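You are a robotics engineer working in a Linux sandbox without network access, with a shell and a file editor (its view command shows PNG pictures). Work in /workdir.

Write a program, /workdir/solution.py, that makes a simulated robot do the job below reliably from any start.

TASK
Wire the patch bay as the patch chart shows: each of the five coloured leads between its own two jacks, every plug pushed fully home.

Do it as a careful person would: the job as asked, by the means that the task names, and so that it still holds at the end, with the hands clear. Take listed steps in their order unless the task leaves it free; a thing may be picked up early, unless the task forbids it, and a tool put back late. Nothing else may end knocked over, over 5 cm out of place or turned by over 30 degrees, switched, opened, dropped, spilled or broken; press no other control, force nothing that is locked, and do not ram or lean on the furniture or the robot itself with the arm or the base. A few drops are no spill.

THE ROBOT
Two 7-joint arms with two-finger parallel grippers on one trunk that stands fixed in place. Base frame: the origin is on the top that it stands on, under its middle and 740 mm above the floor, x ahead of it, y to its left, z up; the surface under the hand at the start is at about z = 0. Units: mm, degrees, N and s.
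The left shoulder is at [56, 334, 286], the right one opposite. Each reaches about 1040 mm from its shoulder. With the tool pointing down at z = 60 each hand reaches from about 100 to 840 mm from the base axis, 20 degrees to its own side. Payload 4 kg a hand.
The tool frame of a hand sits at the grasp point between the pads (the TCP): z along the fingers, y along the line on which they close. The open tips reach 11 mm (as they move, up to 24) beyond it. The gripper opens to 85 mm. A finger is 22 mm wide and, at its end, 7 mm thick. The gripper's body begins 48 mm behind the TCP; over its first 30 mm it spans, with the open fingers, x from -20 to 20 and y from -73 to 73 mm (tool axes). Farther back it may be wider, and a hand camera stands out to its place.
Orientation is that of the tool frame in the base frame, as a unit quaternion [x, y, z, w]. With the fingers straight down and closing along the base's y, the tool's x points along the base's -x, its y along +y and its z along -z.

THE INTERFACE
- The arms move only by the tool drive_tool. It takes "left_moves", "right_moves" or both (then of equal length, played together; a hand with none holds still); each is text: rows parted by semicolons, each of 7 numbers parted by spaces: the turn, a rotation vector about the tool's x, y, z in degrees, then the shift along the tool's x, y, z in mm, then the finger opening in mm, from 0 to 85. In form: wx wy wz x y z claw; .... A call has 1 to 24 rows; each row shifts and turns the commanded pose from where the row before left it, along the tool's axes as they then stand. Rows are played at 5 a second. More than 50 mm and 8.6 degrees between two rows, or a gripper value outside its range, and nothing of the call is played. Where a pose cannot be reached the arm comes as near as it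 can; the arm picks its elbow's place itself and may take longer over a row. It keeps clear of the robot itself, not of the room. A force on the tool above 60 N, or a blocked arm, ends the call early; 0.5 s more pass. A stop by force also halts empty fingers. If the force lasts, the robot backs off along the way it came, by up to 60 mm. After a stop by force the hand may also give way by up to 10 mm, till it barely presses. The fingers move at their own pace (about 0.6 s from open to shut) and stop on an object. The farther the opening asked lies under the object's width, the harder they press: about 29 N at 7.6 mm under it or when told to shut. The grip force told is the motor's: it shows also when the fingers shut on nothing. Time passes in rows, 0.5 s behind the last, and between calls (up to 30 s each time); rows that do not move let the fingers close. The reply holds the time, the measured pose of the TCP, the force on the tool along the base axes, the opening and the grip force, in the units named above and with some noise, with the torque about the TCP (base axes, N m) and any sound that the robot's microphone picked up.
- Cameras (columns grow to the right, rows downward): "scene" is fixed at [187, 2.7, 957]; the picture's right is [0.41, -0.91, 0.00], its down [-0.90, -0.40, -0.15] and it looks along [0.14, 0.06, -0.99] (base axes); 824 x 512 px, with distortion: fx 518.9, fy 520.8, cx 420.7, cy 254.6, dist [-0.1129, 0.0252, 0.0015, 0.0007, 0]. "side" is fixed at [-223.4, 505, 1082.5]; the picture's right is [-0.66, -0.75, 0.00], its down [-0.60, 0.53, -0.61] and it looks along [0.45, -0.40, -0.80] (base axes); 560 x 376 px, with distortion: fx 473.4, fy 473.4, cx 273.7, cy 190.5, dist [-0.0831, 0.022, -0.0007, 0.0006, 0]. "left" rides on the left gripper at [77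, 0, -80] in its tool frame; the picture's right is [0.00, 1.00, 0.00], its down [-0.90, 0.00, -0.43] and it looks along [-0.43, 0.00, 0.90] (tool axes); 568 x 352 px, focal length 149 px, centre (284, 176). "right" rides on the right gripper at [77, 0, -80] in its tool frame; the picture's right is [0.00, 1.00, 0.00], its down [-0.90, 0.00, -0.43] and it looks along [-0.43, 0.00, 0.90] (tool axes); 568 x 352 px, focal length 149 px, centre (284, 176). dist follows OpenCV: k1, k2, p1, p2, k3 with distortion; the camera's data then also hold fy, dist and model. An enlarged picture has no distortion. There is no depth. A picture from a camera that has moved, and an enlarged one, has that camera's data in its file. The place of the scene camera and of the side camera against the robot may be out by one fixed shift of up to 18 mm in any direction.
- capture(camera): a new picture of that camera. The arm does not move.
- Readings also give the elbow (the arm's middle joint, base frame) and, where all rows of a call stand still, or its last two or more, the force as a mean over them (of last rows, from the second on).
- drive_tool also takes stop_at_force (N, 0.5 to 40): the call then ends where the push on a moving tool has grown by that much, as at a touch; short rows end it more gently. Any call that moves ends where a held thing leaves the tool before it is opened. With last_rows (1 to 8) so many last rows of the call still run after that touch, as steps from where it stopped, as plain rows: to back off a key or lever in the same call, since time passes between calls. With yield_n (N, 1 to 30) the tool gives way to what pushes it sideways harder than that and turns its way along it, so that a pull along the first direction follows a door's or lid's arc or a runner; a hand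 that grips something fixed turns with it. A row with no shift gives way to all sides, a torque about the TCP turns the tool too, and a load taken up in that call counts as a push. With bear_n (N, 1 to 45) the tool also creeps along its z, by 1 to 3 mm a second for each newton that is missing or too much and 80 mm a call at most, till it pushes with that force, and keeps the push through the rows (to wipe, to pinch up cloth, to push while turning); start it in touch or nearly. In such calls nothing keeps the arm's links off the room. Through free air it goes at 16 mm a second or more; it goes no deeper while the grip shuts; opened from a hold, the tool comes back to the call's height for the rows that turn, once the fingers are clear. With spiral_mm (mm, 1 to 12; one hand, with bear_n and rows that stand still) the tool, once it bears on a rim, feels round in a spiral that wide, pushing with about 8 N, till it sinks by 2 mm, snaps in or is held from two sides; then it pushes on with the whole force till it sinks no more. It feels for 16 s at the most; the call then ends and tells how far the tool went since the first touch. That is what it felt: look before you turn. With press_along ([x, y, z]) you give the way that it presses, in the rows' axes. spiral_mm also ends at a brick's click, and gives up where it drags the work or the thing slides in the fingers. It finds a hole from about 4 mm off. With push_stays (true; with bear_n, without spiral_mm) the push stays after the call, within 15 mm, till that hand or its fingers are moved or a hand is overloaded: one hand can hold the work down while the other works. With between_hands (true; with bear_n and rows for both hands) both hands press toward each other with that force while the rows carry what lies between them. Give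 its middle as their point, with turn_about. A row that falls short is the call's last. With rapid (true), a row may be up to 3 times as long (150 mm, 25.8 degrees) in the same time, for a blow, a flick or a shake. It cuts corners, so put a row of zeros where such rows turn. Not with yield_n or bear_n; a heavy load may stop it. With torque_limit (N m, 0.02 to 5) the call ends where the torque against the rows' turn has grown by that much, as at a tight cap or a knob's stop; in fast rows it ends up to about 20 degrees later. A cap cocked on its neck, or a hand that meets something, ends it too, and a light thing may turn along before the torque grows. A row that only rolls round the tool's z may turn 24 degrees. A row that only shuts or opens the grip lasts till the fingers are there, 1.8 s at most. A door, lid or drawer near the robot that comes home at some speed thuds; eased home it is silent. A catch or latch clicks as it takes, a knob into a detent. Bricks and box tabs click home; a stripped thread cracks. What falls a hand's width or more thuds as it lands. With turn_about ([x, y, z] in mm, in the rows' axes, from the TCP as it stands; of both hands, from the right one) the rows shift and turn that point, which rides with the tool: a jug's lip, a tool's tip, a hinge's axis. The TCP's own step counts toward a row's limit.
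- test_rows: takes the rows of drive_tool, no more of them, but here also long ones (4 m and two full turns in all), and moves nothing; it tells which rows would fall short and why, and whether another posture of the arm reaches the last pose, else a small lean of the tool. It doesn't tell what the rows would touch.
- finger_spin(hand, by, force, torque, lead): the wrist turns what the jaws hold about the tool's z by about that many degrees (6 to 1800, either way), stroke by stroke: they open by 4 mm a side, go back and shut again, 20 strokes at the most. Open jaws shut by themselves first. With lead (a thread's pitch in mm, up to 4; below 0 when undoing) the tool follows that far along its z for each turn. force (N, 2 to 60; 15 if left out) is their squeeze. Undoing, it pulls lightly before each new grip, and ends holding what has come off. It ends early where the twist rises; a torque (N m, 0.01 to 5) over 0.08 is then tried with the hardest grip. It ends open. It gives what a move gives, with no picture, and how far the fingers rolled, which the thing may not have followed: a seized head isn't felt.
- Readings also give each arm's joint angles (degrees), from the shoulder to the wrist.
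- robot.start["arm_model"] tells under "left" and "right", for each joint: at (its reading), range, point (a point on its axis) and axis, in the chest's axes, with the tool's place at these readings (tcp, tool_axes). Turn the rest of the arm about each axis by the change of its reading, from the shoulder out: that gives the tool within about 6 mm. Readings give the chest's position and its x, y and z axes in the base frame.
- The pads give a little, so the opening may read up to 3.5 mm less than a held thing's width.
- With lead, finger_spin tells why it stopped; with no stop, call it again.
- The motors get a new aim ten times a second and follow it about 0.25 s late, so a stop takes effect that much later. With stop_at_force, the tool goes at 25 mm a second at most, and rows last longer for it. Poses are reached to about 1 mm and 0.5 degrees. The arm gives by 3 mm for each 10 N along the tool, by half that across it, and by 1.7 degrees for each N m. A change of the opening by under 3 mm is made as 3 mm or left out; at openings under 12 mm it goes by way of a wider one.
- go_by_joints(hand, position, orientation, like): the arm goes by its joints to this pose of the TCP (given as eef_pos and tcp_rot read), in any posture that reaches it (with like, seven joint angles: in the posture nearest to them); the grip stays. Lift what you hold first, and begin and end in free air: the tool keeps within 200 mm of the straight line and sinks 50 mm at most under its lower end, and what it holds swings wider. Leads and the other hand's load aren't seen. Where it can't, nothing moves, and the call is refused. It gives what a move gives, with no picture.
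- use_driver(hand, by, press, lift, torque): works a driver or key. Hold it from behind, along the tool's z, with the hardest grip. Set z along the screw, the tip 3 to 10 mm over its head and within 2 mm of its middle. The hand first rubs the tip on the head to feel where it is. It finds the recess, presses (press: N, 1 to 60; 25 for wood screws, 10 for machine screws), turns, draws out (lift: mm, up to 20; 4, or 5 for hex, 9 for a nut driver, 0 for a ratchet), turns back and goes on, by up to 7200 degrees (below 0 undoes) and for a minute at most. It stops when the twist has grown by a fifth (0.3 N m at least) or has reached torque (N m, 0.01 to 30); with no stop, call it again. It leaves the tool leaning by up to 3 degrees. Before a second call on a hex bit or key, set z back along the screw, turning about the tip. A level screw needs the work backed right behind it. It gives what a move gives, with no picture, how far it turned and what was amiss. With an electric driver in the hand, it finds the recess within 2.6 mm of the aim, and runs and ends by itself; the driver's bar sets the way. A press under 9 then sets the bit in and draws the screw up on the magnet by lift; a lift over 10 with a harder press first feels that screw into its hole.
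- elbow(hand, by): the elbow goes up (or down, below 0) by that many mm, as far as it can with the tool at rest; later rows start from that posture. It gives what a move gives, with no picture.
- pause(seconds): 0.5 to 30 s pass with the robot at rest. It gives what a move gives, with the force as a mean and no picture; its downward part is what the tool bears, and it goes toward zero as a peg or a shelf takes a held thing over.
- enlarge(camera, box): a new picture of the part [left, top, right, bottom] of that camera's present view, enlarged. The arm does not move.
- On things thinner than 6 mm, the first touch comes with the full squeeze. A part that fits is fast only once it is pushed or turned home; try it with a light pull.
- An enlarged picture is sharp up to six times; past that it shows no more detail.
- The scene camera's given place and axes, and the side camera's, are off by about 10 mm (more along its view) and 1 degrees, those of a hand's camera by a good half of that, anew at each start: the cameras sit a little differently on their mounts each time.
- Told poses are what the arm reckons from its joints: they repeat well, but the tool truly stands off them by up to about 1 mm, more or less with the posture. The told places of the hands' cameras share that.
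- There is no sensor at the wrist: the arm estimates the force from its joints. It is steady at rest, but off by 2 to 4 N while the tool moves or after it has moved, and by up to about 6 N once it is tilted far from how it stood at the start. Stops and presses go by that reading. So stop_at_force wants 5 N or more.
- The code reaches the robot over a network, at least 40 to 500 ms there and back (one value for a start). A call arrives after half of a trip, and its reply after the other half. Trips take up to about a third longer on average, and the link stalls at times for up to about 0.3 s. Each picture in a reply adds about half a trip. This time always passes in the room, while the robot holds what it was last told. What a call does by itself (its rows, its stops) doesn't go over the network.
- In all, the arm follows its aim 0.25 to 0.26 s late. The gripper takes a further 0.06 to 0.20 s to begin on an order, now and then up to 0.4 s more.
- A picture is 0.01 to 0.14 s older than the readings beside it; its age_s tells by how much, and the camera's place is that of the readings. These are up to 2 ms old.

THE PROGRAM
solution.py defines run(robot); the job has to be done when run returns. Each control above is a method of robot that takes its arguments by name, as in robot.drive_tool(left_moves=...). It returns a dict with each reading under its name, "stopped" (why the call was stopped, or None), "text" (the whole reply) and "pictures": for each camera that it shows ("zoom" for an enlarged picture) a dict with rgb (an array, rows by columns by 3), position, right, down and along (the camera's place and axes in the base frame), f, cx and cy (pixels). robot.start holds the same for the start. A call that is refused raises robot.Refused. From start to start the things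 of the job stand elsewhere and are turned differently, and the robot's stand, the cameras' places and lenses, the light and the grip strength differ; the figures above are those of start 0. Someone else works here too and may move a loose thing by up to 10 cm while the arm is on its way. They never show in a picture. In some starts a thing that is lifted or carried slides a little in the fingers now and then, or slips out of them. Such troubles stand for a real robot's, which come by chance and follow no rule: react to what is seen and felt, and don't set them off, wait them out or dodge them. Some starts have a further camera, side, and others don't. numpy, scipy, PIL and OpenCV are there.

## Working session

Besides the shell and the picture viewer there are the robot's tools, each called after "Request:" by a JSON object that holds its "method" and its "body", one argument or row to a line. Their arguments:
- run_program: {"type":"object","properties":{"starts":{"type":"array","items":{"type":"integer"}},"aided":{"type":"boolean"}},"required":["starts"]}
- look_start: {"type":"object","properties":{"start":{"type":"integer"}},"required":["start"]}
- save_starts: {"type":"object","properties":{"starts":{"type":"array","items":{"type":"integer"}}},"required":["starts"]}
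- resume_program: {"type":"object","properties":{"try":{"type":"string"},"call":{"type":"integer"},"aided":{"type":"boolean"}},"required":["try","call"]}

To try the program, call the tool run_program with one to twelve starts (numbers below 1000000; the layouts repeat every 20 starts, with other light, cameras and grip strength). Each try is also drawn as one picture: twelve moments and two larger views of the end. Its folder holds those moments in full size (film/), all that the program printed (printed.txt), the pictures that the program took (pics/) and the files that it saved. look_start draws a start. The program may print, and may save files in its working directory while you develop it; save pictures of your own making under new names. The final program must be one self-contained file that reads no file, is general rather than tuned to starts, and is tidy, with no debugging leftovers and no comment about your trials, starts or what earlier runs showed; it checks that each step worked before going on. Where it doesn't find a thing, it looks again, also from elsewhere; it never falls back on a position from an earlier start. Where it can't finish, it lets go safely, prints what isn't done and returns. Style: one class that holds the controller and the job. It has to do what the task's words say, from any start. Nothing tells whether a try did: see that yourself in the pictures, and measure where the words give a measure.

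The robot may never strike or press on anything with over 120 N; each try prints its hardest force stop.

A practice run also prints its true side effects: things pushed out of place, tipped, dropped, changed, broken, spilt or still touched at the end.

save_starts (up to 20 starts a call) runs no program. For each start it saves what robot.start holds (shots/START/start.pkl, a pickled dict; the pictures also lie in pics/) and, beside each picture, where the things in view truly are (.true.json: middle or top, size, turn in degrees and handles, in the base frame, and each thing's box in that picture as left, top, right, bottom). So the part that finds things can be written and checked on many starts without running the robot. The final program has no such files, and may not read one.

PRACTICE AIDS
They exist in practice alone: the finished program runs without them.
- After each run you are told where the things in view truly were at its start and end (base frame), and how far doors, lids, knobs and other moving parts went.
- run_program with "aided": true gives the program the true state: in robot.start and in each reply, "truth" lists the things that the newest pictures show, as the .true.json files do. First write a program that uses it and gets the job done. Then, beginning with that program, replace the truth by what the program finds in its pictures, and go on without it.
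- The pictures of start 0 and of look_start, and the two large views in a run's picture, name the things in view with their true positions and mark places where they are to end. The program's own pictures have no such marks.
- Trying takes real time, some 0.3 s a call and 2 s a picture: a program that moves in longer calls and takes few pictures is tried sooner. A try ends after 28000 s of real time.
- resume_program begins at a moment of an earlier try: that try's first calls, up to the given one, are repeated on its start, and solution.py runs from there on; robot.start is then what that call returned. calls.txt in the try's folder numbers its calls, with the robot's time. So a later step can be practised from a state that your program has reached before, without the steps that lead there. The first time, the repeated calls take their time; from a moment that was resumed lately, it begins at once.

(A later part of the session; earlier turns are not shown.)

```bash
cd /workdir && cat src/a_head.py src/b_arm.py src/c_move.py
```

```text
"""Wire a patch bay as its chart shows.

One hand lifts a lead by a plug and the other catches that plug's twin as it
hangs. Both hold them at a slant, stand them upright and push them into their
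jacks in turn. The hand cameras find the bay, the chart and the plugs, and every
move is tried on a model of the arms and the desk before it is made.

Lengths are in mm. A "stance" is a pose of the tool as six numbers: x, y, z,
heading (the side that the camera is on), lean (about that heading) and slant
(of the fingers toward that heading), the angles in degrees.
"""
from itertools import islice, permutations, product

import cv2
import numpy as np
from scipy.optimize import least_squares, linear_sum_assignment
from scipy.spatial.transform import Rotation

HANDS = ("left", "right")
OWN_SIDE = {"left": 70.0, "right": -70.0}       # the heading in which each arm works most freely
UP = np.array([0.0, 0.0, 1.0])
TOOL_DOWN = np.diag([1.0, -1.0, -1.0])
CAMERA_AT = np.array([77.0, 0.0, -80.0])

# The bay, in its own frame: origin in the middle of its top, y toward the outputs.
BAY_HALF = np.array([137.0, 67.0])
BAY_TOP = 53.0
MAP_STEP = 0.5
JACKS = np.array([[39.0 * (col - 2.5), 24.0 * row, 0.0] for row in (1, -1) for col in range(6)])

# The chart, in its own frame: origin in the middle of its front foot, y toward its back.
CHART_LEAN = np.radians(26.5)
CHART_HALF_WIDTH, CHART_TOP = 210.0, 265.0
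WALL_BEHIND, WALL_ASKEW = 163.0, 0.12       # the least room to the wall, and how much of it a mm sideways may cost
CHART_PANEL_AT, CHART_PANEL_HALF = 197.0, np.array([127.0, 68.0])
CHART_DOTS = JACKS[:, :2] * 1.025

# A plug, along its axis from the middle of its barrel.
BARREL_RADIUS, PIN_RADIUS = 7.0, 3.175
BOOT_END, BOOT_MIDDLE, BARREL_HALF, PIN_TIP = -28.0, -22.5, 18.0, 48.0
PIN_LENGTH = PIN_TIP - BARREL_HALF
HANG = np.array([64.0, 0.0, 293.0])         # from a hanging plug to the tool that holds its twin upright
HANG_PER_TILT = np.array([-0.2, 0.0, 0.62])  # what each degree of that twin's tilt adds to it


def plug_outline():
    """Points of a plug's outline: along its axis, across, off toward its rim, weight and slope of each.

    Rows of the first kind lie on its sides, the others on the far half or the near half of a rim.
    """
    profile = [*((t, BARREL_RADIUS, 1.0, 0.0) for t in np.linspace(-16, 16, 9)),
               *((t, PIN_RADIUS, 0.8, 0.0) for t in (21, 25, 29, 33, 37, 41, 43, 45)),
               *((t, 3.3 + 0.16 * (t + 26), 0.5, 0.16) for t in (-26, -23.5, -21)),
               (46.7, 2.75, 1.5, -0.9), (47.4, 2.1, 1.5, -1.1)]
    sides = [(t, s * r, 0.0, weight, s * slope) for s in (-1, 1) for t, r, weight, slope in profile]
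    outer, near = ([(t, s * u, np.sqrt(r * r - u * u), weight, 0.0) for s in (-1, 1) for t, r, u, weight in rims] for rims in (
        ((18, 7, 4.3, 1), (18, 7, 5.6, 1), (-18, 6.6, 5.4, 1), (48, 1.5, 0.3, 1.5), (48, 1.5, 0.9, 1.5)),
        ((18, 7, 0.8, 1), (18, 7, 2.3, 1), (-18, 4.6, 0.8, 1), (-18, 4.6, 2.6, 1), (-28, 3, 0.5, 1.5), (-28, 3, 1.5, 1.5))))
    return np.array(sides + outer + near), np.repeat([0, 1, 2], [len(sides), len(outer), len(near)])


OUTLINE, OUTLINE_KIND = plug_outline()

# Colours as log(R/G) and log(B/G), counted from those of the bay's grey top.
HUES = {"green": (-0.66, -0.52), "blue": (-0.38, 0.58), "white": (0.01, -0.04),
        "red": (0.95, -0.1), "yellow": (0.2, -1.1)}

PAD_HALF, PAD_END = 11.0, 23.5
AHEAD = 5.0         # how far the middle of a held barrel is ahead of the pads' contact
GAP = 23.0          # finger opening round a plug
WIDE_GAP = 40.0     # finger opening round a hanging plug
SAFE_Z = 260.0      # tool height for travel, over the cords of the finished leads
WAIT_AWAY = 150.0   # how far from the jack of its twin a held plug waits its turn
TETHER = 300.0      # how far a hand that holds a plug may be from that plug's twin
HOVER = 82.0        # a held pin's height over the bay while it is lined up

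# Angles between the fingers and a plug, each with a cost; from 90 on it has to be caught anew for its jack.
GRASP_ANGLES = ((45.0, 0.0), (55.0, 0.4), (35.0, 0.8), (66.0, 1.5), (90.0, 5.0), (110.0, 5.5), (135.0, 6.0))
CATCH_ANGLES, CATCH_DEPTH = ((45.0, 0.0), (35.0, 0.6), (55.0, 0.8)), 9.0
# Ways to hold a lead up: the turn from the heading in which the hand goes on, the slant and a cost.
HANGERS = ((0, -45.0, 0.0), (0, -10.0, 0.4), (-40, -45.0, 0.7), (40, -45.0, 0.7), (-80, -45.0, 1.5), (80, -45.0, 1.5))
# The tries at a jack: where the pin feels for its mouth, toward the camera and sideways, and from
# which side, counted from the bay's nearer edge, it first sweeps cords away.
TRIES = (([(0, 0), (-3, 0), (3, 0)], None), ([(0, 0), (-5.5, 0), (0, 3), (0, -3), (5.5, 0)], 0),
         ([(0, 0), (-3, 0), (3, 0)], 60), ([(0, 0), (-3, 2.5), (-3, -2.5), (3, 2.5), (3, -2.5)], -60),
         ([(0, 0), (-3, 0), (3, 0)], 180))


def mirrored(balls, axis):
    balls = np.array(balls, float)
    other = balls.copy()
    other[:, axis] *= -1
    return np.vstack([balls, other])


# The hand as balls (x, y, z, radius) in the tool frame, the fingers' ends first.
HAND_BALLS = np.vstack([
    mirrored(mirrored([[6.5, 14.5, 19, 4.5], [6, 15.5, 9, 6], [6, 16.5, -3, 7], [6, 17.5, -14, 7]], 0), 1),
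    mirrored(mirrored([[6, 30.5, -24, 9], [11, 18, -26, 10], [6, 43, -42, 11], [6, 55, -64, 13],
                       [10, 16, -48, 12], [6, 40, -76, 13]], 0), 1),
    mirrored([[-43, 8, -86, 16], [-43, 8, -112, 16], [60, 28, -135, 29]], 1),
    [[79, 0, -94, 26], [52, 0, -112, 18], [55, 0, -150, 30], [0, 0, -105, 43], [0, 0, -140, 45],
     [0, 0, -180, 45], [0, 0, -220, 48], [0, 0, -265, 56], [0, 0, -310, 58]]])
FINGER_BALLS = 16
ARM_RADII = np.array([60.0, 78.0, 62.0, 54.0, 60.0])    # upper arm, elbow, forearm twice and wrist


def other_than(hand):
    return HANDS[hand == "left"]


def unit(v):
    return v / np.linalg.norm(v, axis=-1, keepdims=True)


def level(heading):
    """The level unit vector of a heading."""
    angle = np.radians(heading)
    return np.stack([np.cos(angle), np.sin(angle), np.zeros_like(angle)], -1)


def heading_of(v):
    return np.degrees(np.arctan2(v[..., 1], v[..., 0]))


def wrap(angle):
    return (angle + 180.0) % 360.0 - 180.0


def turned(heading):
    """The axes, as columns, of a level frame with this heading."""
    x = level(np.asarray(heading, float))
    return np.stack([x, np.cross(UP, x), np.broadcast_to(UP, x.shape)], -1)


def axes_of(stance):
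    angles = np.asarray(stance, float)[..., 3:] * [1, 1, -1]
    matrix = Rotation.from_euler("ZXY", angles.reshape(-1, 3), degrees=True).as_matrix()
    return matrix.reshape(angles.shape + (3,)) @ TOOL_DOWN


def stance_of(place, axes):
    turn = axes @ TOOL_DOWN
    angles = [np.arctan2(-turn[..., 0, 1], turn[..., 1, 1]), np.arcsin(np.clip(turn[..., 2, 1], -1, 1)),
              np.arctan2(turn[..., 2, 0], turn[..., 2, 2])]
    return np.concatenate([place, np.degrees(np.stack(angles, -1))], -1)


def stance_with(point, place, heading, slant, lean=0.0):
    """The stance that puts a point of the tool frame at a place."""
    stance = np.r_[0.0, 0.0, 0.0, heading, lean, slant]
    stance[:3] = place - axes_of(stance) @ point
    return stance


def shifted(stance, shift):
    return stance + np.r_[shift, 0.0, 0.0, 0.0]


def raised(stance, height):
    return shifted(stance, UP * max(height - stance[2], 0.0))


def backed(stance, far):
    """A stance drawn back as nearly upward as the plane of the pads allows."""
    closing = axes_of(stance)[:, 1]
    return shifted(stance, far * unit(UP - closing[2] * closing))


def drawn_back(stance, far):
    """A stance drawn back along the fingers."""
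    return shifted(stance, -far * axes_of(stance)[:, 2])


def side_steps(stance, sweep):
    """Two stances for a pair of pictures, to the left and right of one."""
    return [shifted(stance, axes_of(stance)[:, 1] * sweep * side) for side in (-0.5, 0.5)]


def in_rows(stances, step=45.0, turn=7.5):
    """Cuts the straight ways between stances into steps that fit a row each."""
    rows = [stances[0]]
    for a, b in zip(stances, stances[1:]):
        count = max(np.linalg.norm(b[:3] - a[:3]) / step, np.linalg.norm(b[3:] - a[3:]) / turn)
        if count > 1e-6:
            rows.extend(np.linspace(a, b, int(np.ceil(count)) + 1)[1:])
    return np.array(rows)


def to_segment(points, a, b):
    along = np.clip((points - a) @ (b - a) / ((b - a) @ (b - a)), 0.0, 1.0)
    return np.linalg.norm(points - a - along[..., None] * (b - a), axis=-1)


def project(picture, points):
    ray = points - picture["position"]
    depth = np.maximum(ray @ picture["along"], 1.0)
    x, y = ray @ picture["right"] / depth, ray @ picture["down"] / depth
    if "dist" in picture:
        r2 = np.minimum(x * x + y * y, 1.5)
        gain = 1 + picture["dist"][0] * r2 + picture["dist"][1] * r2 * r2
        x, y = x * gain, y * gain
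    return np.stack([picture["cx"] + picture["f"] * x,
                     picture["cy"] + picture.get("fy", picture["f"]) * y], -1)


def ray_of(picture, pixel):
    x, y = (np.asarray(pixel) - [picture["cx"], picture["cy"]]).T / picture["f"]
    return unit(picture["along"] + np.multiply.outer(x, picture["right"]) + np.multiply.outer(y, picture["down"]))


def sample(picture, image, points, how=cv2.INTER_LINEAR):
    """An image's values where the points lie in it; 0 outside it."""
    pixels = project(picture, points).astype(np.float32)
    values = cv2.remap(image, pixels.reshape(-1, *pixels.shape[-2:]), None, how)
    return values.reshape(points.shape[:-1] + image.shape[2:])


def grid(half, step):
    """Points of the plane z = 0 round its origin, as rows by columns by 3."""
    x, y = np.meshgrid(*(np.arange(-round(h / step), round(h / step) + 1) * step for h in half))
    return np.stack([x, y, np.zeros_like(x)], -1)


def log_grey(picture):
    return np.log(picture["rgb"].astype(np.float32).mean(2) + 8)


def log_hue(rgb, cast=(0.0, 0.0)):
    """log(R/G) and log(B/G) less a camera's cast, and the log of the brightest channel."""
    log = np.log(rgb.astype(np.float32) + 8)
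    return log[..., 0] - log[..., 1] - cast[0], log[..., 2] - log[..., 1] - cast[1], log.max(-1)


def hold_way(hold):
    """The way that the pin points in the tool frame.

    A hold is the barrel's place there, the pin's angle from the fingers and its skew toward one pad.
    """
    angle, skew = np.radians(hold[..., 3]), np.radians(hold[..., 4])
    return np.stack([np.sin(angle) * np.cos(skew), np.sin(skew), np.cos(angle) * np.cos(skew)], -1)


def held_point(hold, along=0.0):
    """A point of a held plug's axis in the tool frame."""
    return hold[..., :3] + along * hold_way(hold)


def hold_for(angle, depth=6.0):
    """The hold with the plug at this angle and its axis this deep in the pads."""
    way = hold_way(np.array([0.0, 0.0, 0.0, angle, 0.0]))
    down = np.array([-way[2], 0.0, way[0]])
    line = (abs(down[0]) * PAD_HALF + down[2] * PAD_END - depth) * down + np.outer(np.arange(-40, 40, 0.1), way)
    on_pad = line[(np.abs(line[:, 0]) <= PAD_HALF) & (line[:, 2] <= PAD_END)]
    return np.r_[on_pad.mean(0) + AHEAD * way, angle, 0.0]


def firm(hold):
    """Whether a hold has the pin pointing well ahead and enough of the barrel between the pads to push it."""
    barrel = held_point(hold, np.arange(-BARREL_HALF, BARREL_HALF)[:, None])
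    between = (np.abs(barrel[:, 0]) <= PAD_HALF) & (barrel[:, 2] <= PAD_END)
    lowest = np.max(np.array([[PAD_HALF, 0, PAD_END], [-PAD_HALF, 0, PAD_END]]) @ hold_way(hold))
    return 20 < hold[3] < 76 and between.sum() >= 4 and held_point(hold, BARREL_HALF) @ hold_way(hold) > lowest + 4


def fine_detail(grey, blur):
    """What is left of a top view without its shading and glare; 0 where it shows nothing."""
    seen = cv2.erode((grey > 0).astype(np.float32), np.ones((5, 5)))
    smooth = cv2.GaussianBlur(grey * seen, (0, 0), blur) / (cv2.GaussianBlur(seen, (0, 0), blur) + 1e-6)
    return np.tanh((grey - smooth) / 0.25) * seen


def pin_way(plugs):
    """The way that the pin points, for plugs given as x, y, z, heading and rise."""
    rise = np.radians(plugs[..., 4:5])
    return level(plugs[..., 3]) * np.cos(rise) + UP * np.sin(rise)


def plug_points(plugs, along):
    """Points of the plugs' axes, this far from the middle of the barrel toward the pin."""
    return plugs[..., None, :3] + pin_way(plugs)[..., None, :] * np.array(along, float)[:, None]


def ramp(x, low, high):
    return np.clip((x - low) / (high - low), 0.0, 1.0)


class PatchBayJob:
    """The controller and the job."""

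    def __init__(self, robot):
        self.robot = robot
        self.readings = robot.start
        self.random = np.random.default_rng(0)
        chest, axes = np.array(robot.start["chest position"]), np.array(robot.start["chest axes"])
        self.models = {hand: self.arm_model(robot.start["arm_model"][hand], chest, axes) for hand in HANDS}
        self.openings = dict.fromkeys(HANDS, 85.0)
        self.parked = set()
        self.heard = set()      # "snap" and "pop": a plug went home, or left it
        self.active = None      # the hand at work
        self.casts = {}         # hand: its camera's colour cast
        self.print_map = None   # the fine detail of the bay's top
        self.mounts = {}        # hand: how its camera truly sits against its told place
        self.bay = None         # x, y, heading
        self.chart = None       # x, y, heading
        self.wiring = {}        # colour: its two jacks
        self.seated = {}        # jack: colour
        self.proud = {}         # jack: how far the plug in it is from home
        self.desk = []          # points known to lie on the desk
        self.anchor = None      # where the twin of the active hand's plug is held or seated
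        self.setbacks = []      # stances in which a grasp or an insertion failed
        self.loose = {colour: [] for colour in HUES}         # colour: its loose plugs as last seen

    # ------------------------------------------------------------ arm model

    @staticmethod
    def arm_model(told, chest, axes):
        spins = unit(np.array(told["axis"]) @ axes)
        return {"at": np.radians(told["at"]), "range": np.radians(told["range"]),
                "points": chest + np.array(told["point"]) @ axes, "spins": spins,
                "skews": np.array([np.cross(np.eye(3), spin) for spin in spins]),
                "tcp": chest + np.array(told["tcp"]) @ axes,
                "axes": Rotation.from_matrix((np.array(told["tool_axes"]) @ axes).T).as_matrix()}

    def forward(self, hand, joints):
        """Tool place and axes, joint places and joint axes for a batch of postures."""
        model = self.models[hand]
        turn, shift = np.tile(np.eye(3), (len(joints), 1, 1)), np.zeros((len(joints), 3))
        points, spins = [], []
        for angle, point, spin, skew in zip((joints - model["at"]).T, model["points"], model["spins"], model["skews"]):
            points.append(turn @ point + shift)
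< truncated lines 332-406 >
...r slack of its lead; the fingers' ends may touch the desk."""
        points = places[..., None, :] + HAND_BALLS[:, :3] @ np.swapaxes(axes, -1, -2)
        distance = self.room_distance(points)
        rest = points[..., FINGER_BALLS:, :]
        distance[..., FINGER_BALLS:] = np.min(
            [distance[..., FINGER_BALLS:], rest[..., 2], self.body_distance(hand, rest)], 0)
        room = (distance - HAND_BALLS[:, 3]).min(-1)
        if self.anchor is None or not self.holds_plug(hand):
            return room
        return np.minimum(room, TETHER - np.linalg.norm(places - self.anchor, axis=-1))

    def loops(self):
        """For each finished lead, the ends of a line round which its cord is apt to be."""
        return [self.on_bay(JACKS[jacks] + 95 * UP) for jacks in self.wiring.values() if set(jacks) <= set(self.seated)]

    def loop_cost(self, stances):
        """How deep the hand's body is among the cords of the finished leads, in each stance."""
        points = stances[:, None, :3] + HAND_BALLS[-12:, :3] @ axes_of(stances).transpose(0, 2, 1)
        aparts = [(to_segment(points, *loop) - HAND_BALLS[-12:, 3]).min(1) for loop in self.loops()]
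        return sum((0.8 * ramp(apart, 70, -30) for apart in aparts), np.zeros(len(stances)))

    def setback_cost(self, stances):
        """How often something has failed near each stance, counting double where the hand was turned alike."""
        cost = np.zeros(len(stances))
        for failed in self.setbacks:
            alike = np.linalg.norm(wrap(stances[:, 3:] - failed[3:]), axis=1) < 25
            cost += ramp(np.linalg.norm(stances[:, :3] - failed[:3], axis=1), 45, 30) * (1 + alike)
        return cost

    def arm_clearance(self, hand, joints):
        """The least room round the elbow and forearm in each posture."""
        points = self.forward(hand, joints)[2]
        points = np.stack([(points[:, 1] + 2 * points[:, 3]) / 3, points[:, 3],
                           (points[:, 3] + points[:, 4]) / 2, points[:, 4], points[:, 5]], 1)
        distance = np.min([self.room_distance(points), self.body_distance(hand, points), points[..., 2]], 0)
        return (distance - ARM_RADII).min(1)

    # ------------------------------------------------------------ planning

    def strain_of(self, hand, joints, room):
        """How near each posture is to the joints' limits, to a straight elbow or wrist and to the things round it."""
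        low, high = self.models[hand]["range"].T
        slack = np.degrees(np.minimum(joints - low, high - joints))
        return (ramp(slack.min(1), 12, 0) + 2 * ramp(slack[:, [3, 5]].min(1), 8, 0) + 2 * ramp(room, 20, 0)
                + ramp(np.degrees(joints[:, 3]), 40, 15) + ramp(np.degrees(np.abs(joints[:, 5])), 18, 3))

    def follow(self, hand, joints, routes):
        """Plays routes on the model from these postures: each one's strain, inf where it fails, and last posture."""
        length = max(map(len, routes))
        routes = np.array([np.vstack([route, np.tile(route[-1], (length - len(route), 1))]) for route in routes])
        joints, strain = joints.copy(), np.zeros(len(routes))
        tightest = min(self.arm_clearance(hand, self.posture(hand)[None])[0] - 3, 0)
        for row in range(length):
            live = np.flatnonzero(np.isfinite(strain))
            if not len(live):
                break
            now = joints[live]
            for _ in range(3):
                now, error = self.step_toward(hand, now, routes[live, row])
            room = self.arm_clearance(hand, now)
            jump = np.degrees(np.abs(now - joints[live]).max(1))
            cost = self.strain_of(hand, now, room) + ramp(jump, 14, 30)
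            cost[(error > 1.5) | (room < tightest) | (jump > 30)] = np.inf
            joints[live], strain[live] = now, np.maximum(strain[live], cost)
        return strain, joints

    def postures_for(self, hand, stances):
        """For each stance, elbow-up postures with the elbow swung differently; NaN where there is none."""
        foot = self.models[hand]["points"][1]
        wrists = stances[:, :3] - 310 * axes_of(stances)[..., 2] - foot
        spin = self.models[hand]["spins"][0, 2]
        found = []
        for swing in (0, -35, 35, -70, 70):
            joints = np.tile(np.radians([0.0, 30, swing, 95, 0, 60, 0]), (len(stances), 1))
            place, _, points, _ = self.forward(hand, joints[:1])
            joints[:, 0] = np.radians(wrap(spin * (heading_of(wrists) - heading_of(points[0, 5] - foot))))
            place, axes, _, spins = self.forward(hand, joints)
            want = axes_of(stances)[..., 0]
            joints[:, 6] = np.clip(np.arctan2(np.sum(np.cross(axes[..., 0], want) * spins[:, 6], 1),
                                              np.sum(axes[..., 0] * want, 1)), -3.0, 3.0)
            for _ in range(14):
                joints, error = self.step_toward(hand, joints, stances)
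            joints[error > 0.5] = np.nan
            found.append(joints)
        return np.stack(found, 1)

    def swing_is_clear(self, hand, start, end):
        """Whether the arm stays clear, and near the straight line, while its joints go from start to end.

        A hand that holds a lead has to keep pointing down, or the cord would fall over it.
        """
        joints = np.linspace(start, end, 25)
        places, axes, _, _ = self.forward(hand, joints)
        return (places[:, 2].min() > min(places[0, 2], places[-1, 2]) - 25
                and to_segment(places, places[0], places[-1] + 0.01).max() < 180
                and (axes[:, 2, 2].max() < -0.3 or not self.holds_plug(hand))
                and self.hand_clearance(hand, places, axes).min() > 0 and self.arm_clearance(hand, joints).min() > 0)

    def reachable(self, hand, choices, stance_in=lambda choice: choice["stance"]):
        """The choices whose stance the arm can take with room for its hand and elbow, each with the strain of it."""
        if not choices:
            return []
        stances, places = np.unique([stance_in(choice) for choice in choices], axis=0, return_inverse=True)
        postures = self.postures_for(hand, stances).reshape(-1, 7)
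        room = self.arm_clearance(hand, np.nan_to_num(postures))
        strains = np.where((room > 0) & np.isfinite(postures[:, 0]), self.strain_of(hand, postures, room), np.inf)
        strains = strains.reshape(len(stances), -1).min(1)
        strains[self.hand_clearance(hand, stances[:, :3], axes_of(stances)) < 0] = np.inf
        return [dict(choice, strain=strain) for choice, strain in zip(choices, strains[places.ravel()]) if strain < np.inf]

    def clear_batches(self, hand, options):
        """The cheapest of the options whose routes leave the hand room, some at a time."""
        clear = (option for option in sorted(options, key=lambda option: option["cost"])
                 if self.route_clearance(hand, option["route"]) >= 0)
        return islice(iter(lambda: list(islice(clear, 40)), []), 5)

    def choose(self, hand, options):
        """The cheapest option that the arm can play, with its "hand", "lead_in" and "swing" filled in; or None.

        An option has a cost and a route of stances. The hand rises, comes over the route's
        beginning, either in a straight line or by a swing of its joints, and sinks to it. Stances
        for "later" have to be within reach from the route's end once the other arm has made room.
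        """
        for batch in self.clear_batches(hand, options):
            for plan in sorted(self.ways_into(hand, batch), key=lambda plan: plan["cost"]):
                if plan["swing"] is None or self.swing_is_clear(hand, self.risen_posture(hand), plan["swing"]):
                    return plan
        return None

    def playable(self, hand, options):
        """The cheapest option whose route the hand can play from where it is; or None."""
        for batch in self.clear_batches(hand, options):
            routes = [in_rows([self.stance(hand, option["route"][0][3]), *option["route"]]) for option in batch]
            costs, _ = self.follow(hand, np.tile(self.posture(hand), (len(batch), 1)), routes)
            if np.isfinite(costs).any():
                return batch[np.argmin(costs + [option["cost"] for option in batch])]
        return None

    def ways_into(self, hand, options):
        """A plan for each way in which the arm can come to an option's route and play it."""
        here, posture = self.stance(hand), self.posture(hand)
        tightest = min(self.route_clearance(hand, [here]) - 3, 0)
        tops = np.array([raised(option["route"][0], SAFE_Z) for option in options])
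        trials = []
        for option, top, postures in zip(options, tops, self.postures_for(hand, tops)):
            for laps in (-360, 0, 360):
                start = np.r_[here[:3], top[3] + wrap(here[3] - top[3]) + laps, here[4:]]
                lead_in = [start, raised(start, SAFE_Z), top]
                if abs(start[3] - top[3]) < 300 and self.route_clearance(hand, lead_in) >= tightest:
                    trials.append((dict(option, lead_in=lead_in, swing=None), posture, len(in_rows(lead_in)) / 50))
            trials += [(dict(option, lead_in=[top], swing=joints), joints, 0.4 + np.abs(joints - posture).max() / 4)
                       for joints in postures if np.isfinite(joints).all()]
        if not trials:
            return []
        strains, ends = self.follow(hand, np.array([joints for _, joints, _ in trials]),
                                    [in_rows([*plan["lead_in"], *plan["route"]]) for plan, _, _ in trials])
        if "later" in options[0]:
            active, self.active = self.active, other_than(hand)
            strains += self.follow(hand, ends, [in_rows([plan["route"][-1], *plan["later"]]) for plan, _, _ in trials])[0]
            self.active = active
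        return [dict(plan, hand=hand, cost=plan["cost"] + effort + strain)
                for (plan, _, effort), strain in zip(trials, strains) if np.isfinite(strain)]

    def risen_posture(self, hand):
        joints = self.posture(hand)[None]
        here = self.stance(hand)
        for stance in in_rows([here, raised(here, SAFE_Z)]):
            for _ in range(2):
                joints, _ = self.step_toward(hand, joints, stance[None])
        return joints[0]

    def route_clearance(self, hand, route):
        rows = in_rows(route)
        return self.hand_clearance(hand, rows[:, :3], axes_of(rows)).min()

    # ------------------------------------------------------------ motion

    def ask(self, control, **arguments):
        """Calls one of the robot's controls and notes what its microphone picked up."""
        reply = getattr(self.robot, control)(**arguments)
        self.heard.update(sound for sound in ("snap", "pop") if sound in reply["text"])
        return reply

    def row_texts(self, hand, stances, step=45.0, turn=7.5):
        """The rows that take the hand from where it is through the stances."""
        rows = in_rows([self.stance(hand, stances[0][3]), *stances], step, turn)
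        axes = axes_of(rows)
        back = axes[:-1].transpose(0, 2, 1)
        turns = Rotation.from_matrix(back @ axes[1:]).as_rotvec(degrees=True) if len(rows) > 1 else []
        shifts = (back @ np.diff(rows[:, :3], axis=0)[..., None])[..., 0]
        return [" ".join(f"{x:.3f}" for x in (*w, *s, self.openings[hand])) for w, s in zip(turns, shifts)]

    def drive(self, hand, rows, **guard):
        """Plays rows; False if the robot stopped them early."""
        for first in range(0, len(rows), 24):
            self.readings = self.ask("drive_tool", **{hand + "_moves": ";".join(rows[first:first + 24])}, **guard)
            if self.readings["stopped"]:
                return False
        return True

    def move(self, hand, stances, step=45.0, turn=7.5, **guard):
        """Goes through the stances; False if the hand did not arrive."""
        if not self.drive(hand, self.row_texts(hand, stances, step, turn), **guard):
            return False
        miss = self.stance(hand, stances[-1][3]) - stances[-1]
        return np.linalg.norm(miss[:3]) < 5 and np.linalg.norm(miss[3:]) < 3

    def play(self, hand, routes, costs, **how):
        """Goes along the cheapest of these routes that the arm can play; False if it can't, or did not arrive."""
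        way = self.playable(hand, [{"route": route, "cost": cost} for route, cost in zip(routes, costs)])
        return bool(way) and self.move(hand, way["route"], **how)

    def set_fingers(self, hand, opening):
        self.openings[hand] = opening
        self.drive(hand, [f"0 0 0 0 0 0 {opening}"] * 2)

    def swing(self, hand, posture):
        """Takes the arm to a posture by its joints, in legs short enough for it to find its way; whether it did."""
        joints = np.linspace(self.posture(hand), posture, 25)
        places, axes, _, _ = self.forward(hand, joints)
        turn = Rotation.from_matrix(axes[1:] @ axes[:-1].transpose(0, 2, 1)).magnitude().sum()
        for k in np.linspace(0, 24, 2 + int(np.degrees(turn) / 130)).astype(int)[1:]:
            try:
                self.readings = self.ask("go_by_joints", hand=hand, position=places[k].tolist(),
                                         orientation=Rotation.from_matrix(axes[k]).as_quat().tolist(),
                                         like=np.degrees(joints[k]).tolist())
            except self.robot.Refused:
                return False
            if self.readings["stopped"]:
                return False
        return True

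    def begin(self, plan):
        """Brings the hand to the first stance of a chosen plan; whether it arrived."""
        hand = plan["hand"]
        self.parked.discard(hand)
        if plan["swing"] is not None:
            self.move(hand, [raised(self.stance(hand), SAFE_Z)])
            if not self.swing(hand, plan["swing"]):
                return False
        return self.move(hand, [*plan["lead_in"], plan["route"][0]])

    def park(self, hand):
        """Draws a hand up beside its own shoulder, on the side away from the other arm."""
        if hand in self.parked:
            return
        side = 1 if hand == "left" else -1
        foot = self.models[hand]["points"][1] * [1, 1, 0]
        heading = self.stance(hand)[3]
        options = []
        for bearing in side * np.arange(-60.0, 91.0, 15.0):
            for turn in (0, -60, 60, -120, 120, 180):
                stance = np.r_[foot + 260 * level(bearing) + 400 * UP, heading + turn, 0, 0]
                if self.route_clearance(hand, [stance]) > 40:
                    options.append({"route": [stance], "cost": abs(bearing - 75 * side) / 20})
        plan = self.choose(hand, options)
        if plan and self.begin(plan):
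            self.parked.add(hand)

    def take_turn(self, hand):
        """Clears the other arm out of this one's way."""
        self.active = other_than(hand)
        self.park(self.active)
        self.active = hand
```

```bash
cd /workdir && cat src/f_plan.py src/z_dev.py
```

```text
    # ------------------------------------------------------------ grasps

    @staticmethod
    def grasp_stance(plug, hold, roll=0.0):
        """The stances that take plugs in a hold, rolled about the plug's axis from right above it."""
        way, held = pin_way(plug), hold_way(hold)
        across, roll = np.cross(UP, level(plug[..., 3])), np.radians(roll)[..., None]
        down = np.cos(roll) * np.cross(across, way) + np.sin(roll) * across
        held_down = unit(np.array([-held[2], 0, held[0]]))
        axes = (np.stack([np.broadcast_to(way, down.shape), down, np.cross(way, down)], -1)
                @ np.array([held, held_down, np.cross(held, held_down)]))
        return stance_of(plug[..., :3] - axes @ held_point(hold), axes)

    def grasps(self, hand, plug, angle, margin=2.0):
        """The grasps of a plug at an angle that have room, each as deep as the things round it allow."""
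        tips = np.array([[x, y, PAD_END] for x in (-PAD_HALF, PAD_HALF) for y in (-GAP / 2 - 7, GAP / 2 + 7)])
        others = [other for plugs in self.loose.values() for other in plugs if np.linalg.norm(other[:3] - plug[:3]) > 10]
        rolls, found = np.arange(-180.0, 180.0, 4.0), {}
        for depth in np.arange(3.0, 8.1, 0.5):
            hold = hold_for(angle, depth)
            stances = self.grasp_stance(plug, hold, rolls)
            axes = axes_of(stances)
            corners = stances[:, None, :3] + tips @ axes.transpose(0, 2, 1)
            fits = np.flatnonzero(np.all(corners[..., 2] > self.floor_under(corners) + 0.7, 1)
                                  & (axes[:, 2, 2] < -0.3) & (np.abs(stances[:, 4]) < 45))
            rooms = self.hand_clearance(hand, stances[fits, :3], axes[fits])
            balls = stances[fits, None, :3] + HAND_BALLS[:, :3] @ axes[fits].transpose(0, 2, 1)
            crowds = np.full(len(fits), 20.0)
            for other in others:
                apart = to_segment(balls, *plug_points(other, (BOOT_END, PIN_TIP - 5))) - HAND_BALLS[:, 3]
                crowds = np.minimum(crowds, apart.min(1) - BARREL_RADIUS)
            costs = (1.5 * ramp(rooms, 8, 0) + 2 * ramp(crowds, 3, -5) + max(6 - depth, 0) / 2 - depth / 50
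                     + np.abs(stances[fits, 4]) / 30 + self.loop_cost(stances[fits]) + 2.5 * self.setback_cost(stances[fits]))
            for k, room, crowd, cost in zip(fits, rooms, crowds, costs):
                if room > margin and crowd > -4 and (k not in found or cost < found[k]["cost"]):
                    found[k] = {"stance": stances[k], "hold": hold, "roll": rolls[k], "cost": cost}
        return sorted(found.values(), key=lambda grasp: grasp["cost"])

    def best_grasps(self, hand, plug, angle, count):
        """A few reachable grasps that differ plainly in their roll, each with the route down to it."""
        kept = []
        for grasp in self.reachable(hand, self.grasps(hand, plug, angle)):
            if len(kept) < count and all(abs(wrap(grasp["roll"] - other["roll"])) > 20 for other in kept):
                route = self.approach(hand, grasp["stance"])
                kept += [dict(grasp, route=route)] if route else []
        return kept

    def approach(self, hand, stance):
        """The stances from the two for a last look at a plug down to its grasp; None if there is no room."""
        for rise in (0.0, 30.0, 60.0):
            looks = side_steps(shifted(drawn_back(stance, 95 + rise), rise * UP), 50.0)
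            route = [*looks, backed(stance, 40 + rise), stance]
            if self.route_clearance(hand, looks) > 8 and self.route_clearance(hand, route) >= 0:
                return route
        return None

    def cord_entry(self, plug):
        """Where in the bay's frame a plug's cord, run on straight, first comes near its edge; and whether it goes under."""
        cord = self.in_bay(plug_points(plug, np.arange(BOOT_END, -170.0, -5.0)))[:, :2]
        edge = np.clip(cord, -BAY_HALF, BAY_HALF)
        gaps = np.linalg.norm(cord - edge, axis=1)
        return edge[np.argmin(gaps + 0.3 * np.arange(len(cord)))], gaps.min() < 3

    def picks(self, hand, plugs):
        """Options that take one of a lead's plugs from where it rests.

        A cord that runs under the bay may be round a foot, and then comes free only by its outer end.
        """
        entries = [self.cord_entry(plug) for plug in plugs]
        outermost = max((abs(entry[0]) for entry, _ in entries), default=0.0)
        return [{"plug": plug, "grasp": grasp, "route": [*grasp["route"], shifted(grasp["stance"], 120 * UP)],
                 "cost": cost + grasp["cost"] + 5 * (under and abs(entry[0]) < outermost > BAY_HALF[0] - 25)}
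                for (plug, (entry, under)), (angle, cost) in product(zip(plugs, entries), GRASP_ANGLES)
                for grasp in self.best_grasps(hand, plug, angle, 4)]

    @staticmethod
    def catch_route(stance, far):
        """The stances from the two for a look at a hanging plug, from so far, to the one that takes it."""
        return [*side_steps(drawn_back(stance, far), 80.0), drawn_back(stance, 50), stance]

    def catch_ways(self, plug, planned):
        """Options that take a hanging plug much as in a planned stance; the pads right what they meet askew."""
        options = []
        for turn, (angle, _), most in product((0, -20, 20, -40, 40), CATCH_ANGLES, (8, 20, 45)):
            x, y, z = pin_way(plug) @ turned(planned[3] + turn)
            slant, lean = np.degrees([np.arcsin(x), np.arctan2(y, -z)])
            hold, taken = hold_for(angle, CATCH_DEPTH), np.clip(lean, -most, most)
            stance = stance_with(held_point(hold), plug[:3], planned[3] + turn, slant - angle, taken)
            cost = abs(angle + planned[5]) / 5 + abs(turn) / 30 + abs(taken) / 40 + ((lean - taken) / 18) ** 2
            if abs(lean - taken) < 25 and abs(lean) > most - 25:
                options.append({"route": self.catch_route(stance, 100), "hold": hold, "cost": cost})
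        return options

    # ------------------------------------------------------------ ways for a held plug

    def insertions(self, hand, jack, hold, margin=0.0):
        """The ways to stand a held plug in a jack that leave the hand room: its stance at home, and a cost."""
        tip, home = held_point(hold, PIN_TIP), self.on_bay(JACKS[jack]) - UP * PIN_LENGTH
        headings = np.arange(0.0, 360.0, 15.0)
        stances = np.array([stance_with(tip, home, self.bay[2] + heading, -hold[3], hold[4]) for heading in headings])
        rooms = self.hand_clearance(hand, stances[:, :3], axes_of(stances))
        costs = (2 * ramp(rooms, 7, 0) + 3 * ramp(np.abs(wrap(stances[:, 3] - OWN_SIDE[hand])), 45, 150)
                 + self.loop_cost(stances) + self.setback_cost(stances))
        for other in self.seated:
            x, y, _ = np.moveaxis((JACKS[other] - JACKS[jack]) @ turned(headings), -1, 0)
            costs += 3 * ramp(np.abs(y), 26, 14) * ramp(x, 85, 45) * (x > 0)      # over the cord of a neighbour
        costs += 4 * any(to_segment(self.on_bay(JACKS[jack]), *plug_points(other, (BOOT_END, PIN_TIP))) < 18
                         for plugs in self.loose.values() for other in plugs)
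        return [{"jack": jack, "hold": hold, "stance": stance, "cost": cost}
                for stance, cost, room in zip(stances, costs, rooms) if room >= margin]

    def homes(self, hand, colour, hold, margin=0.0, extra=0.0):
        """The insertions of a held plug in its lead's jacks that the arm can reach, with their cost as the second."""
        ways = []
        for jack, twin in (self.wiring[colour], self.wiring[colour][::-1]):
            self.seated[twin] = colour
            costs = {way["stance"][3]: way["cost"] for way in self.insertions(hand, jack, hold, margin)}
            del self.seated[twin]
            ways += [dict(way, beside_twin=costs.get(way["stance"][3], np.inf))
                     for way in self.insertions(hand, jack, hold, margin)]
        return [dict(way, **{price: way[price] + way["strain"] + extra for price in ("cost", "beside_twin")})
                for way in self.reachable(hand, ways)]

    def catch_homes(self, hand, colour):
        """The same for a plug that is yet to be caught, at the usual angle or a steeper one."""
        return [way for angle, cost in CATCH_ANGLES[:2]
                for way in self.homes(hand, colour, hold_for(angle, CATCH_DEPTH), 2.0, cost)]

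    @staticmethod
    def over(home):
        """The stance in which a plug is held right over the jack that it is home in at this one."""
        return shifted(home, UP * (PIN_LENGTH + HOVER))

    @staticmethod
    def windings(stance, heading):
        """A stance once for each sensible way of turning to it from a heading."""
        turns = [turn for turn in wrap(stance[3] - heading) + np.array([-360, 0, 360]) if abs(turn) < 240]
        return [np.r_[stance[:3], heading + turn, stance[4:]] for turn in turns]

    @staticmethod
    def hanger(spot, heading, slant, hold):
        """The stance in which a held plug's twin hangs at a spot."""
        return np.r_[spot + turned(heading) @ (HANG + HANG_PER_TILT * (slant + hold[3])), heading, 0.0, slant]

    def onward(self, stance, home):
        """The stances that take a held plug from one to over its jack, keeping its height, and then home."""
        return [raised(self.over(home), stance[2]), home]

    def pairings(self, first, homes):
        """Ways for one hand to seat its plug while the other, leaning away on its own side, waits with the twin.

        Each has for both hands a stance to begin from and an insertion.
        """
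        second, side, found = other_than(first), 1 if first == "right" else -1, []
        for way, heading in product(homes[first], side * np.arange(15.0, 181.0, 27.5)):
            home, apart = way["stance"], level(heading) - level(way["stance"][3])
            rest = [(then["beside_twin"] + abs(wrap(then["stance"][3] - heading)) / 90, then)
                    for then in homes[second] if then["jack"] != way["jack"] and then["beside_twin"] < np.inf]
            if rest and np.linalg.norm(apart) > 1.5 and side * apart[1] > 0.5:
                cost, then = min(rest, key=lambda pair: pair[0])
                spot, hold = self.on_bay(JACKS[way["jack"]]) * [1, 1, 0] + WAIT_AWAY * level(heading), then["hold"]
                last = np.r_[then["stance"][:3], heading + wrap(then["stance"][3] - heading), then["stance"][4:]]
                found += [{"first": first, "ways": {first: way, second: dict(then, stance=last)},
                           "begins": {first: raised(self.over(home), height + 20),
                                      second: stance_with(held_point(hold), spot + height * UP, heading, -min(hold[3], 45))},
                           "cost": way["cost"] + cost + (2 - side * apart[1]) / 2} for height in (165.0, 205.0, 245.0)]
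        return found

    def showings(self, hand, colour, hold):
        """Options that hold a lead up so that the other hand can catch its free plug and each can go to its jack.

        If this hand's hold doesn't do for a jack, it has to let go and catch its plug anew.
        """
        other, pairs, options = other_than(hand), [], []
        anew = [dict(way, cost=way["cost"] + 5, beside_twin=np.inf, anew=True) for way in self.catch_homes(hand, colour)]
        homes = {hand: anew + (self.homes(hand, colour, hold) if firm(hold) else []), other: self.catch_homes(other, colour)}
        for pair in self.pairings(hand, homes) + self.pairings(other, homes):
            begin, stance = pair["begins"][hand], pair["begins"][other]
            spot = stance[:3] + axes_of(stance) @ held_point(pair["ways"][other]["hold"])
            cost = (pair["cost"] + (pair["first"] == other) + 2 * self.setback_cost(stance[None])[0]
                    + sum(ramp(to_segment(stance[:3] - 65 * UP, *loop), 70, 20)
                          + ramp(to_segment(begin[:3] - 65 * UP, *loop), 70, 20) / 2 for loop in self.loops()))
            pairs.append(dict(pair, spot=spot, stance=stance, cost=cost))
        for who in HANDS:
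            pairs = [dict(pair, cost=pair["cost"] + pair["strain"] / 2)
                     for pair in self.reachable(who, pairs, lambda pair: pair["begins"][who])]
        for pair, (turn, slant, cost) in product(sorted(pairs, key=lambda pair: pair["cost"])[:500], HANGERS):
            begin, way = pair["begins"][hand], pair["ways"][hand]
            options.append(dict(pair, cost=pair["cost"] + cost, route=[
                self.hanger(pair["spot"], begin[3] + turn, slant, hold), begin,
                *([] if "anew" in way else self.onward(begin, way["stance"]))]))
        return [dict(option, cost=option["cost"] + option["strain"] / 2)
                for option in self.reachable(hand, options, lambda option: option["route"][0])]

    def catches(self, hand, colour, showing):
        """Options that look at the plug which the other hand lets hang, take it and can go on to its jack."""
        planned, meant, options = showing["stance"][3], showing["ways"][hand], []
        price = "cost" if hand == showing["first"] else "beside_twin"
        homes = [way for way in self.homes(hand, colour, meant["hold"], 2.0)
                 if way["jack"] == meant["jack"] and way[price] < meant[price] + 1.5]
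        for turn in (0, -20, 20, -40, 40):
            stance = stance_with(held_point(meant["hold"]), showing["spot"], planned + turn, -meant["hold"][3])
            cost = abs(turn) / 20 + self.setback_cost(stance[None])[0]
            options += [{"route": self.catch_route(stance, 150), "later": self.onward(stance, home),
                         "cost": cost + way[price] + abs(home[3] - stance[3]) / 60}
                        for way in homes for home in self.windings(way["stance"], planned)]
        return options

    def rehearse(self, hand, colour):
        """Whether both hands could do their parts if this one had picked up the lead."""
        active, self.active = self.active, other_than(hand)
        showing = self.choose(hand, self.showings(hand, colour, hold_for(50.0)))
        self.active = hand
        catch = showing and self.choose(other_than(hand), self.catches(other_than(hand), colour, showing))
        self.active = active
        return bool(catch)

    def wiring_order(self):
        """The order of the leads in which those before leave the hands the most room for each.

        Each step is rated by the stances at its jacks, and those of the best order are then rehearsed.
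        """
        def steps_of(order):
            return [(colour, frozenset(order[:count])) for count, colour in enumerate(order)]

        def suppose(done):
            self.seated = {jack: colour for colour in done for jack in self.wiring[colour]}

        costs, rehearsed = {}, set()
        for colour, done in {step for order in permutations(self.wiring) for step in steps_of(order)}:
            suppose(done)
            homes = {hand: self.catch_homes(hand, colour) for hand in HANDS}
            pairs = self.pairings("left", homes) + self.pairings("right", homes)
            costs[colour, done] = min((pair["cost"] for pair in pairs), default=20.0) ** 1.5
        for _ in range(25):
            order = min(permutations(self.wiring), key=lambda order: sum(map(costs.get, steps_of(order))))
            doubts = [step for step in steps_of(order) if step not in rehearsed]
            if not doubts:
                break
            colour, done = step = max(doubts, key=costs.get)
            suppose(done)
            costs[step] += 10 * sum(not self.rehearse(hand, colour) for hand in HANDS) ** 2
            rehearsed.add(step)
        suppose(())
        self.last_costs = costs
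        return order


import pickle, time, functools, traceback
np.set_printoptions(precision=1, suppress=True, linewidth=200)
MAX_PLACES = 10


class Proxy:
    def __init__(self, robot):
        self._r = robot; self.start = robot.start; self.Refused = robot.Refused; self.n = 0; self.zooms = 0; self.truth = None; self.t = 0
    def __getattr__(self, name):
        def call(**kw):
            try: r = getattr(self._r, name)(**kw)
            except self.Refused as e:
                print("    !! refused after call", self.n, name, str(e)[:400], {k: np.round(v, 2).tolist() for k, v in kw.items() if k in ("position", "like")}); raise
            self.n += 1
            self.t = r.get("t", self.t); self.truth = r.get("truth", self.truth)
            if name == "enlarge": self.zooms += 1
            if r.get("stopped") and "stop_at_force" not in kw: print("    !! call", self.n, r["stopped"])
            if "heard" in r["text"] and "snap" not in r["text"]: print("    !! call", self.n, r["text"][r["text"].index("heard"):][:60])
            return r
        return call


class Dev(PatchBayJob):
    pics = []
    places = 0
    STATE = "openings parked active casts print_map mounts bay chart wiring seated loose desk setbacks proud".split()
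    def say(self, *a): print(f"[{self.robot.n} t{self.robot.t:.0f} r{time.time()-self.t0:.0f}]", *a, flush=True)
    def true_plugs(self, colour):
        return [t for t in self.robot.truth or [] if t["name"] == colour + " plug"]
    def photograph(self, hand, points, radius):
        p = super().photograph(hand, points, radius)
        self.pics.append(dict(p, rgb=None, zoom=self.robot.zooms, call=self.robot.n, hand=hand, tool=self.tool(hand), truth=self.robot.truth, bay=self.bay.copy(), tag=getattr(self, "tag", None)))
        self.tag = None
        return p
    def calibrate(self, hand):
        ok = super().calibrate(hand); self.say("calib", hand, ok, "res", np.round(np.max(getattr(self, "last_quality", 0)), 2), np.round(self.mounts.get(hand, 0), 2).tolist(), self.bay); return ok
    def survey(self, target, *a, **k):
        ok = super().survey(target, *a, **k)
        self.say("survey", self.active, self.in_bay(target[:3])[:2].round(), "" if ok else "SURVEY FAILED", " ".join(k[0] + str(np.r_[self.in_bay(p[:3]) + UP * BAY_TOP, wrap(p[3] - self.bay[2]), p[4]].round().astype(int).tolist()).replace(" ", "") for k, v in self.loose.items() for p in v)); return ok
    def wire(self, colour, variety=0.0):
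        self.states[self.robot.n] = pickle.dumps({k: getattr(self, k) for k in self.STATE})
        self.places += 1
        if self.places > MAX_PLACES: raise RuntimeError("dev cap")
        self.colour = colour; self.say("WIRE", colour); super().wire(colour, variety)
    def best_pick(self, plugs):
        plan = super().best_pick(plugs)
        if plan: self.say(" pick", plan["hand"], "cost %.1f" % plan["cost"], "angle", plan["grasp"]["hold"][3], "roll", plan["grasp"]["roll"], "head %.0f" % wrap(plan["route"][3][3] - self.bay[2]), "swing" * (plan["swing"] is not None))
        else: self.say(" NO PICK", plugs)
        return plan
    def begin(self, plan):
        r = super().begin(plan)
        if "spot" in plan: self.say(" show", plan["hand"], "first", plan["first"], {h[0]: (w["jack"], round(wrap(w["stance"][3] - self.bay[2])), int(w["hold"][3]), "anew" * ("anew" in w)) for h, w in plan["ways"].items()}, "cost %.1f" % plan["cost"], "heads %.0f/%.0f" % (wrap(plan["route"][0][3] - self.bay[2]), wrap(plan["stance"][3] - self.bay[2])), "z %.0f slant %.0f" % (plan["spot"][2], plan["route"][0][5]), "swing" * (plan["swing"] is not None), "" if r else "FAILED")
        elif not r: self.say("  BEGIN FAILED", plan["hand"], plan["swing"] is not None, self.stance(plan["hand"]), plan["route"][0], self.readings["stopped"])
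        return r
    def park(self, hand):
        super().park(hand)
        if hand not in self.parked: self.say("  PARK FAILED", hand, self.stance(hand), self.readings[hand + "_joint angles"])
    def lift(self, hand):
        super().lift(hand)
        if self.readings["stopped"] or self.tool(hand)[0][2] < 400 or not self.holds_plug(hand): self.say("  LIFT", self.stance(hand), self.readings["stopped"], self.readings[hand + "_contact_force"], self.readings[hand + "_opening"])
    def find_hanging(self, pictures, colour, near, reach, least):
        r = super().find_hanging(pictures, colour, near, reach, least); p, fit, edges, every = self.last_hang; tr = ""
        for q in self.pics[-2:]: q["tag"] = ("hang", colour, near, reach)
        for t in self.true_plugs(colour):
            d = plug_points(p, (10,))[0] - t["centre"]
            if t["centre"][2] < 400: tr = ("true tilt", t.get("tilt"), "err", d @ turned(self.stance(self.active)[3]))
        self.say("  hang", "NONE" * (r is None), "off", (p[:3] - near) @ turned(self.stance(self.active)[3]), "tilt %.0f fit %.2f edges %.2f" % (p[4] + 90, fit, edges), np.round(every, 2).tolist(), *tr); return r
    def catch(self, hand, *a):
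        r = super().catch(hand, *a)
        if r is None: self.say("  CATCH FAILED", self.trail[-5:])
        else: self.say("  caught angle", r[3], "head %.0f" % wrap(self.stance(hand)[3] - self.bay[2]), self.stance(hand)[4:])
        return r
    def hand_over(self, hand, low): self.say("  HAND OVER"); super().hand_over(hand, low)
    def take_seated(self, jack): self.say("  PULL", jack); return super().take_seated(jack)
    def sight(self, plan, colour):
        r = super().sight(plan, colour)
        if r is None: self.say("  NOT SIGHTED", self.loose[colour], self.readings["stopped"])
        return r
    def take(self, plan, plug):
        g = super().take(plan, plug)
        if g is None: self.say("  TAKE FAILED", self.trail[-5:], plug)
        return g
    def drive(self, hand, rows, **guard):
        r = super().drive(hand, rows, **guard); self.trail = getattr(self, "trail", [])[-8:] + [(self.robot.n, round(self.readings[hand + "_opening"]), round(self.readings[hand + "_eef_pos"][2]), "stop" * (not r))]; return r
    def rise_of(self, views, jack):
        r = super().rise_of(views, jack); self.rises.append("%d:%.0f/%.2f" % (jack, *r)); return r
    def inspect(self):
        self.rises = []; old = set(self.seated); super().inspect(); self.say("inspect", " ".join(self.rises), "STRUCK" * bool(old - set(self.seated)), old - set(self.seated) or "", self.proud or "")
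    def measure_hold(self, hand, hold):
        self.tag = ("hold", self.colour, hold); r = super().measure_hold(hand, hold); h = self.last_hold[0]
        place, axes = self.tool(hand); tr = ""
        for t in self.true_plugs(self.colour):
            c = (np.array(t["centre"]) - place) @ axes
            if np.linalg.norm(c) < 60: tr = ("true", t.get("tilt"), "dcentre", held_point(h, 10) - c)
        self.hold_text = (h - hold, "%.2f" % self.last_hold[2], "tilt %.1f" % np.degrees(np.arccos(-(axes @ hold_way(h))[2])), *tr)
        if r is None or self.last_hold[2] < 1.15 or abs(h[3] - hold[3]) > 10: self.say("  HOLD", "NONE" * (r is None), *self.hold_text)
        return r
    def line_up(self, hand, jack, hold):
        r = super().line_up(hand, jack, hold); self.line_text = (jack, self.bay, np.round(self.last_quality, 2).tolist(), *getattr(self, "hold_text", ()))
        if r is None: self.say("  LINE UP FAILED", *self.line_text, self.readings[hand + "_opening"])
        return r
    def enter(self, hand, home, offsets):
        self.last_tips = []; r = super().enter(hand, home, offsets)
        if r is None: self.tag = "stuck"; self.photograph(hand, home[:3] - 25 * UP, 45.0)
        if r is None or np.abs(r - home).max() > 0: self.say("  ENTER", "MISSED" if r is None else ((r - home)[:3] @ turned(home[3]))[:2], np.array(self.last_tips), *self.line_text)
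        return r
    def push_home(self, hand, home):
        r = super().push_home(hand, home)
        if not r: self.tag = "stuck"; self.photograph(hand, home[:3] - 25 * UP, 45.0)
        self.say("  push" if r else "  PUSH FAILED", np.array(self.last_push), *getattr(self, "line_text", ())[:1], "head %.0f" % wrap(home[3] - self.bay[2]), *getattr(self, "hold_text", ())); return r
    def wiring_order(self):
        r = super().wiring_order(); self.say("order", " ".join("%s%.1f" % (c[0], self.last_costs[c, frozenset(r[:k])] ** (2 / 3)) for k, c in enumerate(r))); return r
    def lay_down(self, hand): super().lay_down(hand); self.say("  LAID DOWN", self.in_bay(self.tool(hand)[0]))
    def look_for_bay(self, hand):
        old = self.bay.copy(); r = super().look_for_bay(hand)
        if np.abs(self.bay - old).max() > 4: self.say("  BAY", r, self.bay - old, "%.2f" % self.last_quality)
        return r


def resumed(robot, name, call):
    J = Dev.__new__(Dev); P = Proxy(robot); now = robot.start
    P.start = pickle.load(open(f"/workdir/runs/{name}/log.pkl", "rb")).get("start") or pickle.load(open(f"/workdir/shots/{name.split('start')[1]}/start.pkl", "rb"))
    J.__init__(P); J.readings = now; P.n = call; J.t0 = time.time(); J.pics = []; J.states = {}
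    states = pickle.load(open(f"/workdir/runs/{name}/log.pkl", "rb"))["states"]
    for k, v in pickle.loads(states[max(c for c in states if c <= call)]).items(): setattr(J, k, v)
    return J


def finish(J, todo):
    try:
        todo()
    except Exception:
        print(traceback.format_exc()[-900:] if "dev cap" not in traceback.format_exc() else "DEV CAP")
    pickle.dump({"pics": J.pics, "states": J.states, "start": J.robot.start}, open("log.pkl", "wb"))
    J.say("END seated", len(J.seated), "places", J.places)


def run(robot):
    J = Dev(Proxy(robot)); J.t0 = time.time(); J.pics = []; J.states = {}
    finish(J, J.run)
```

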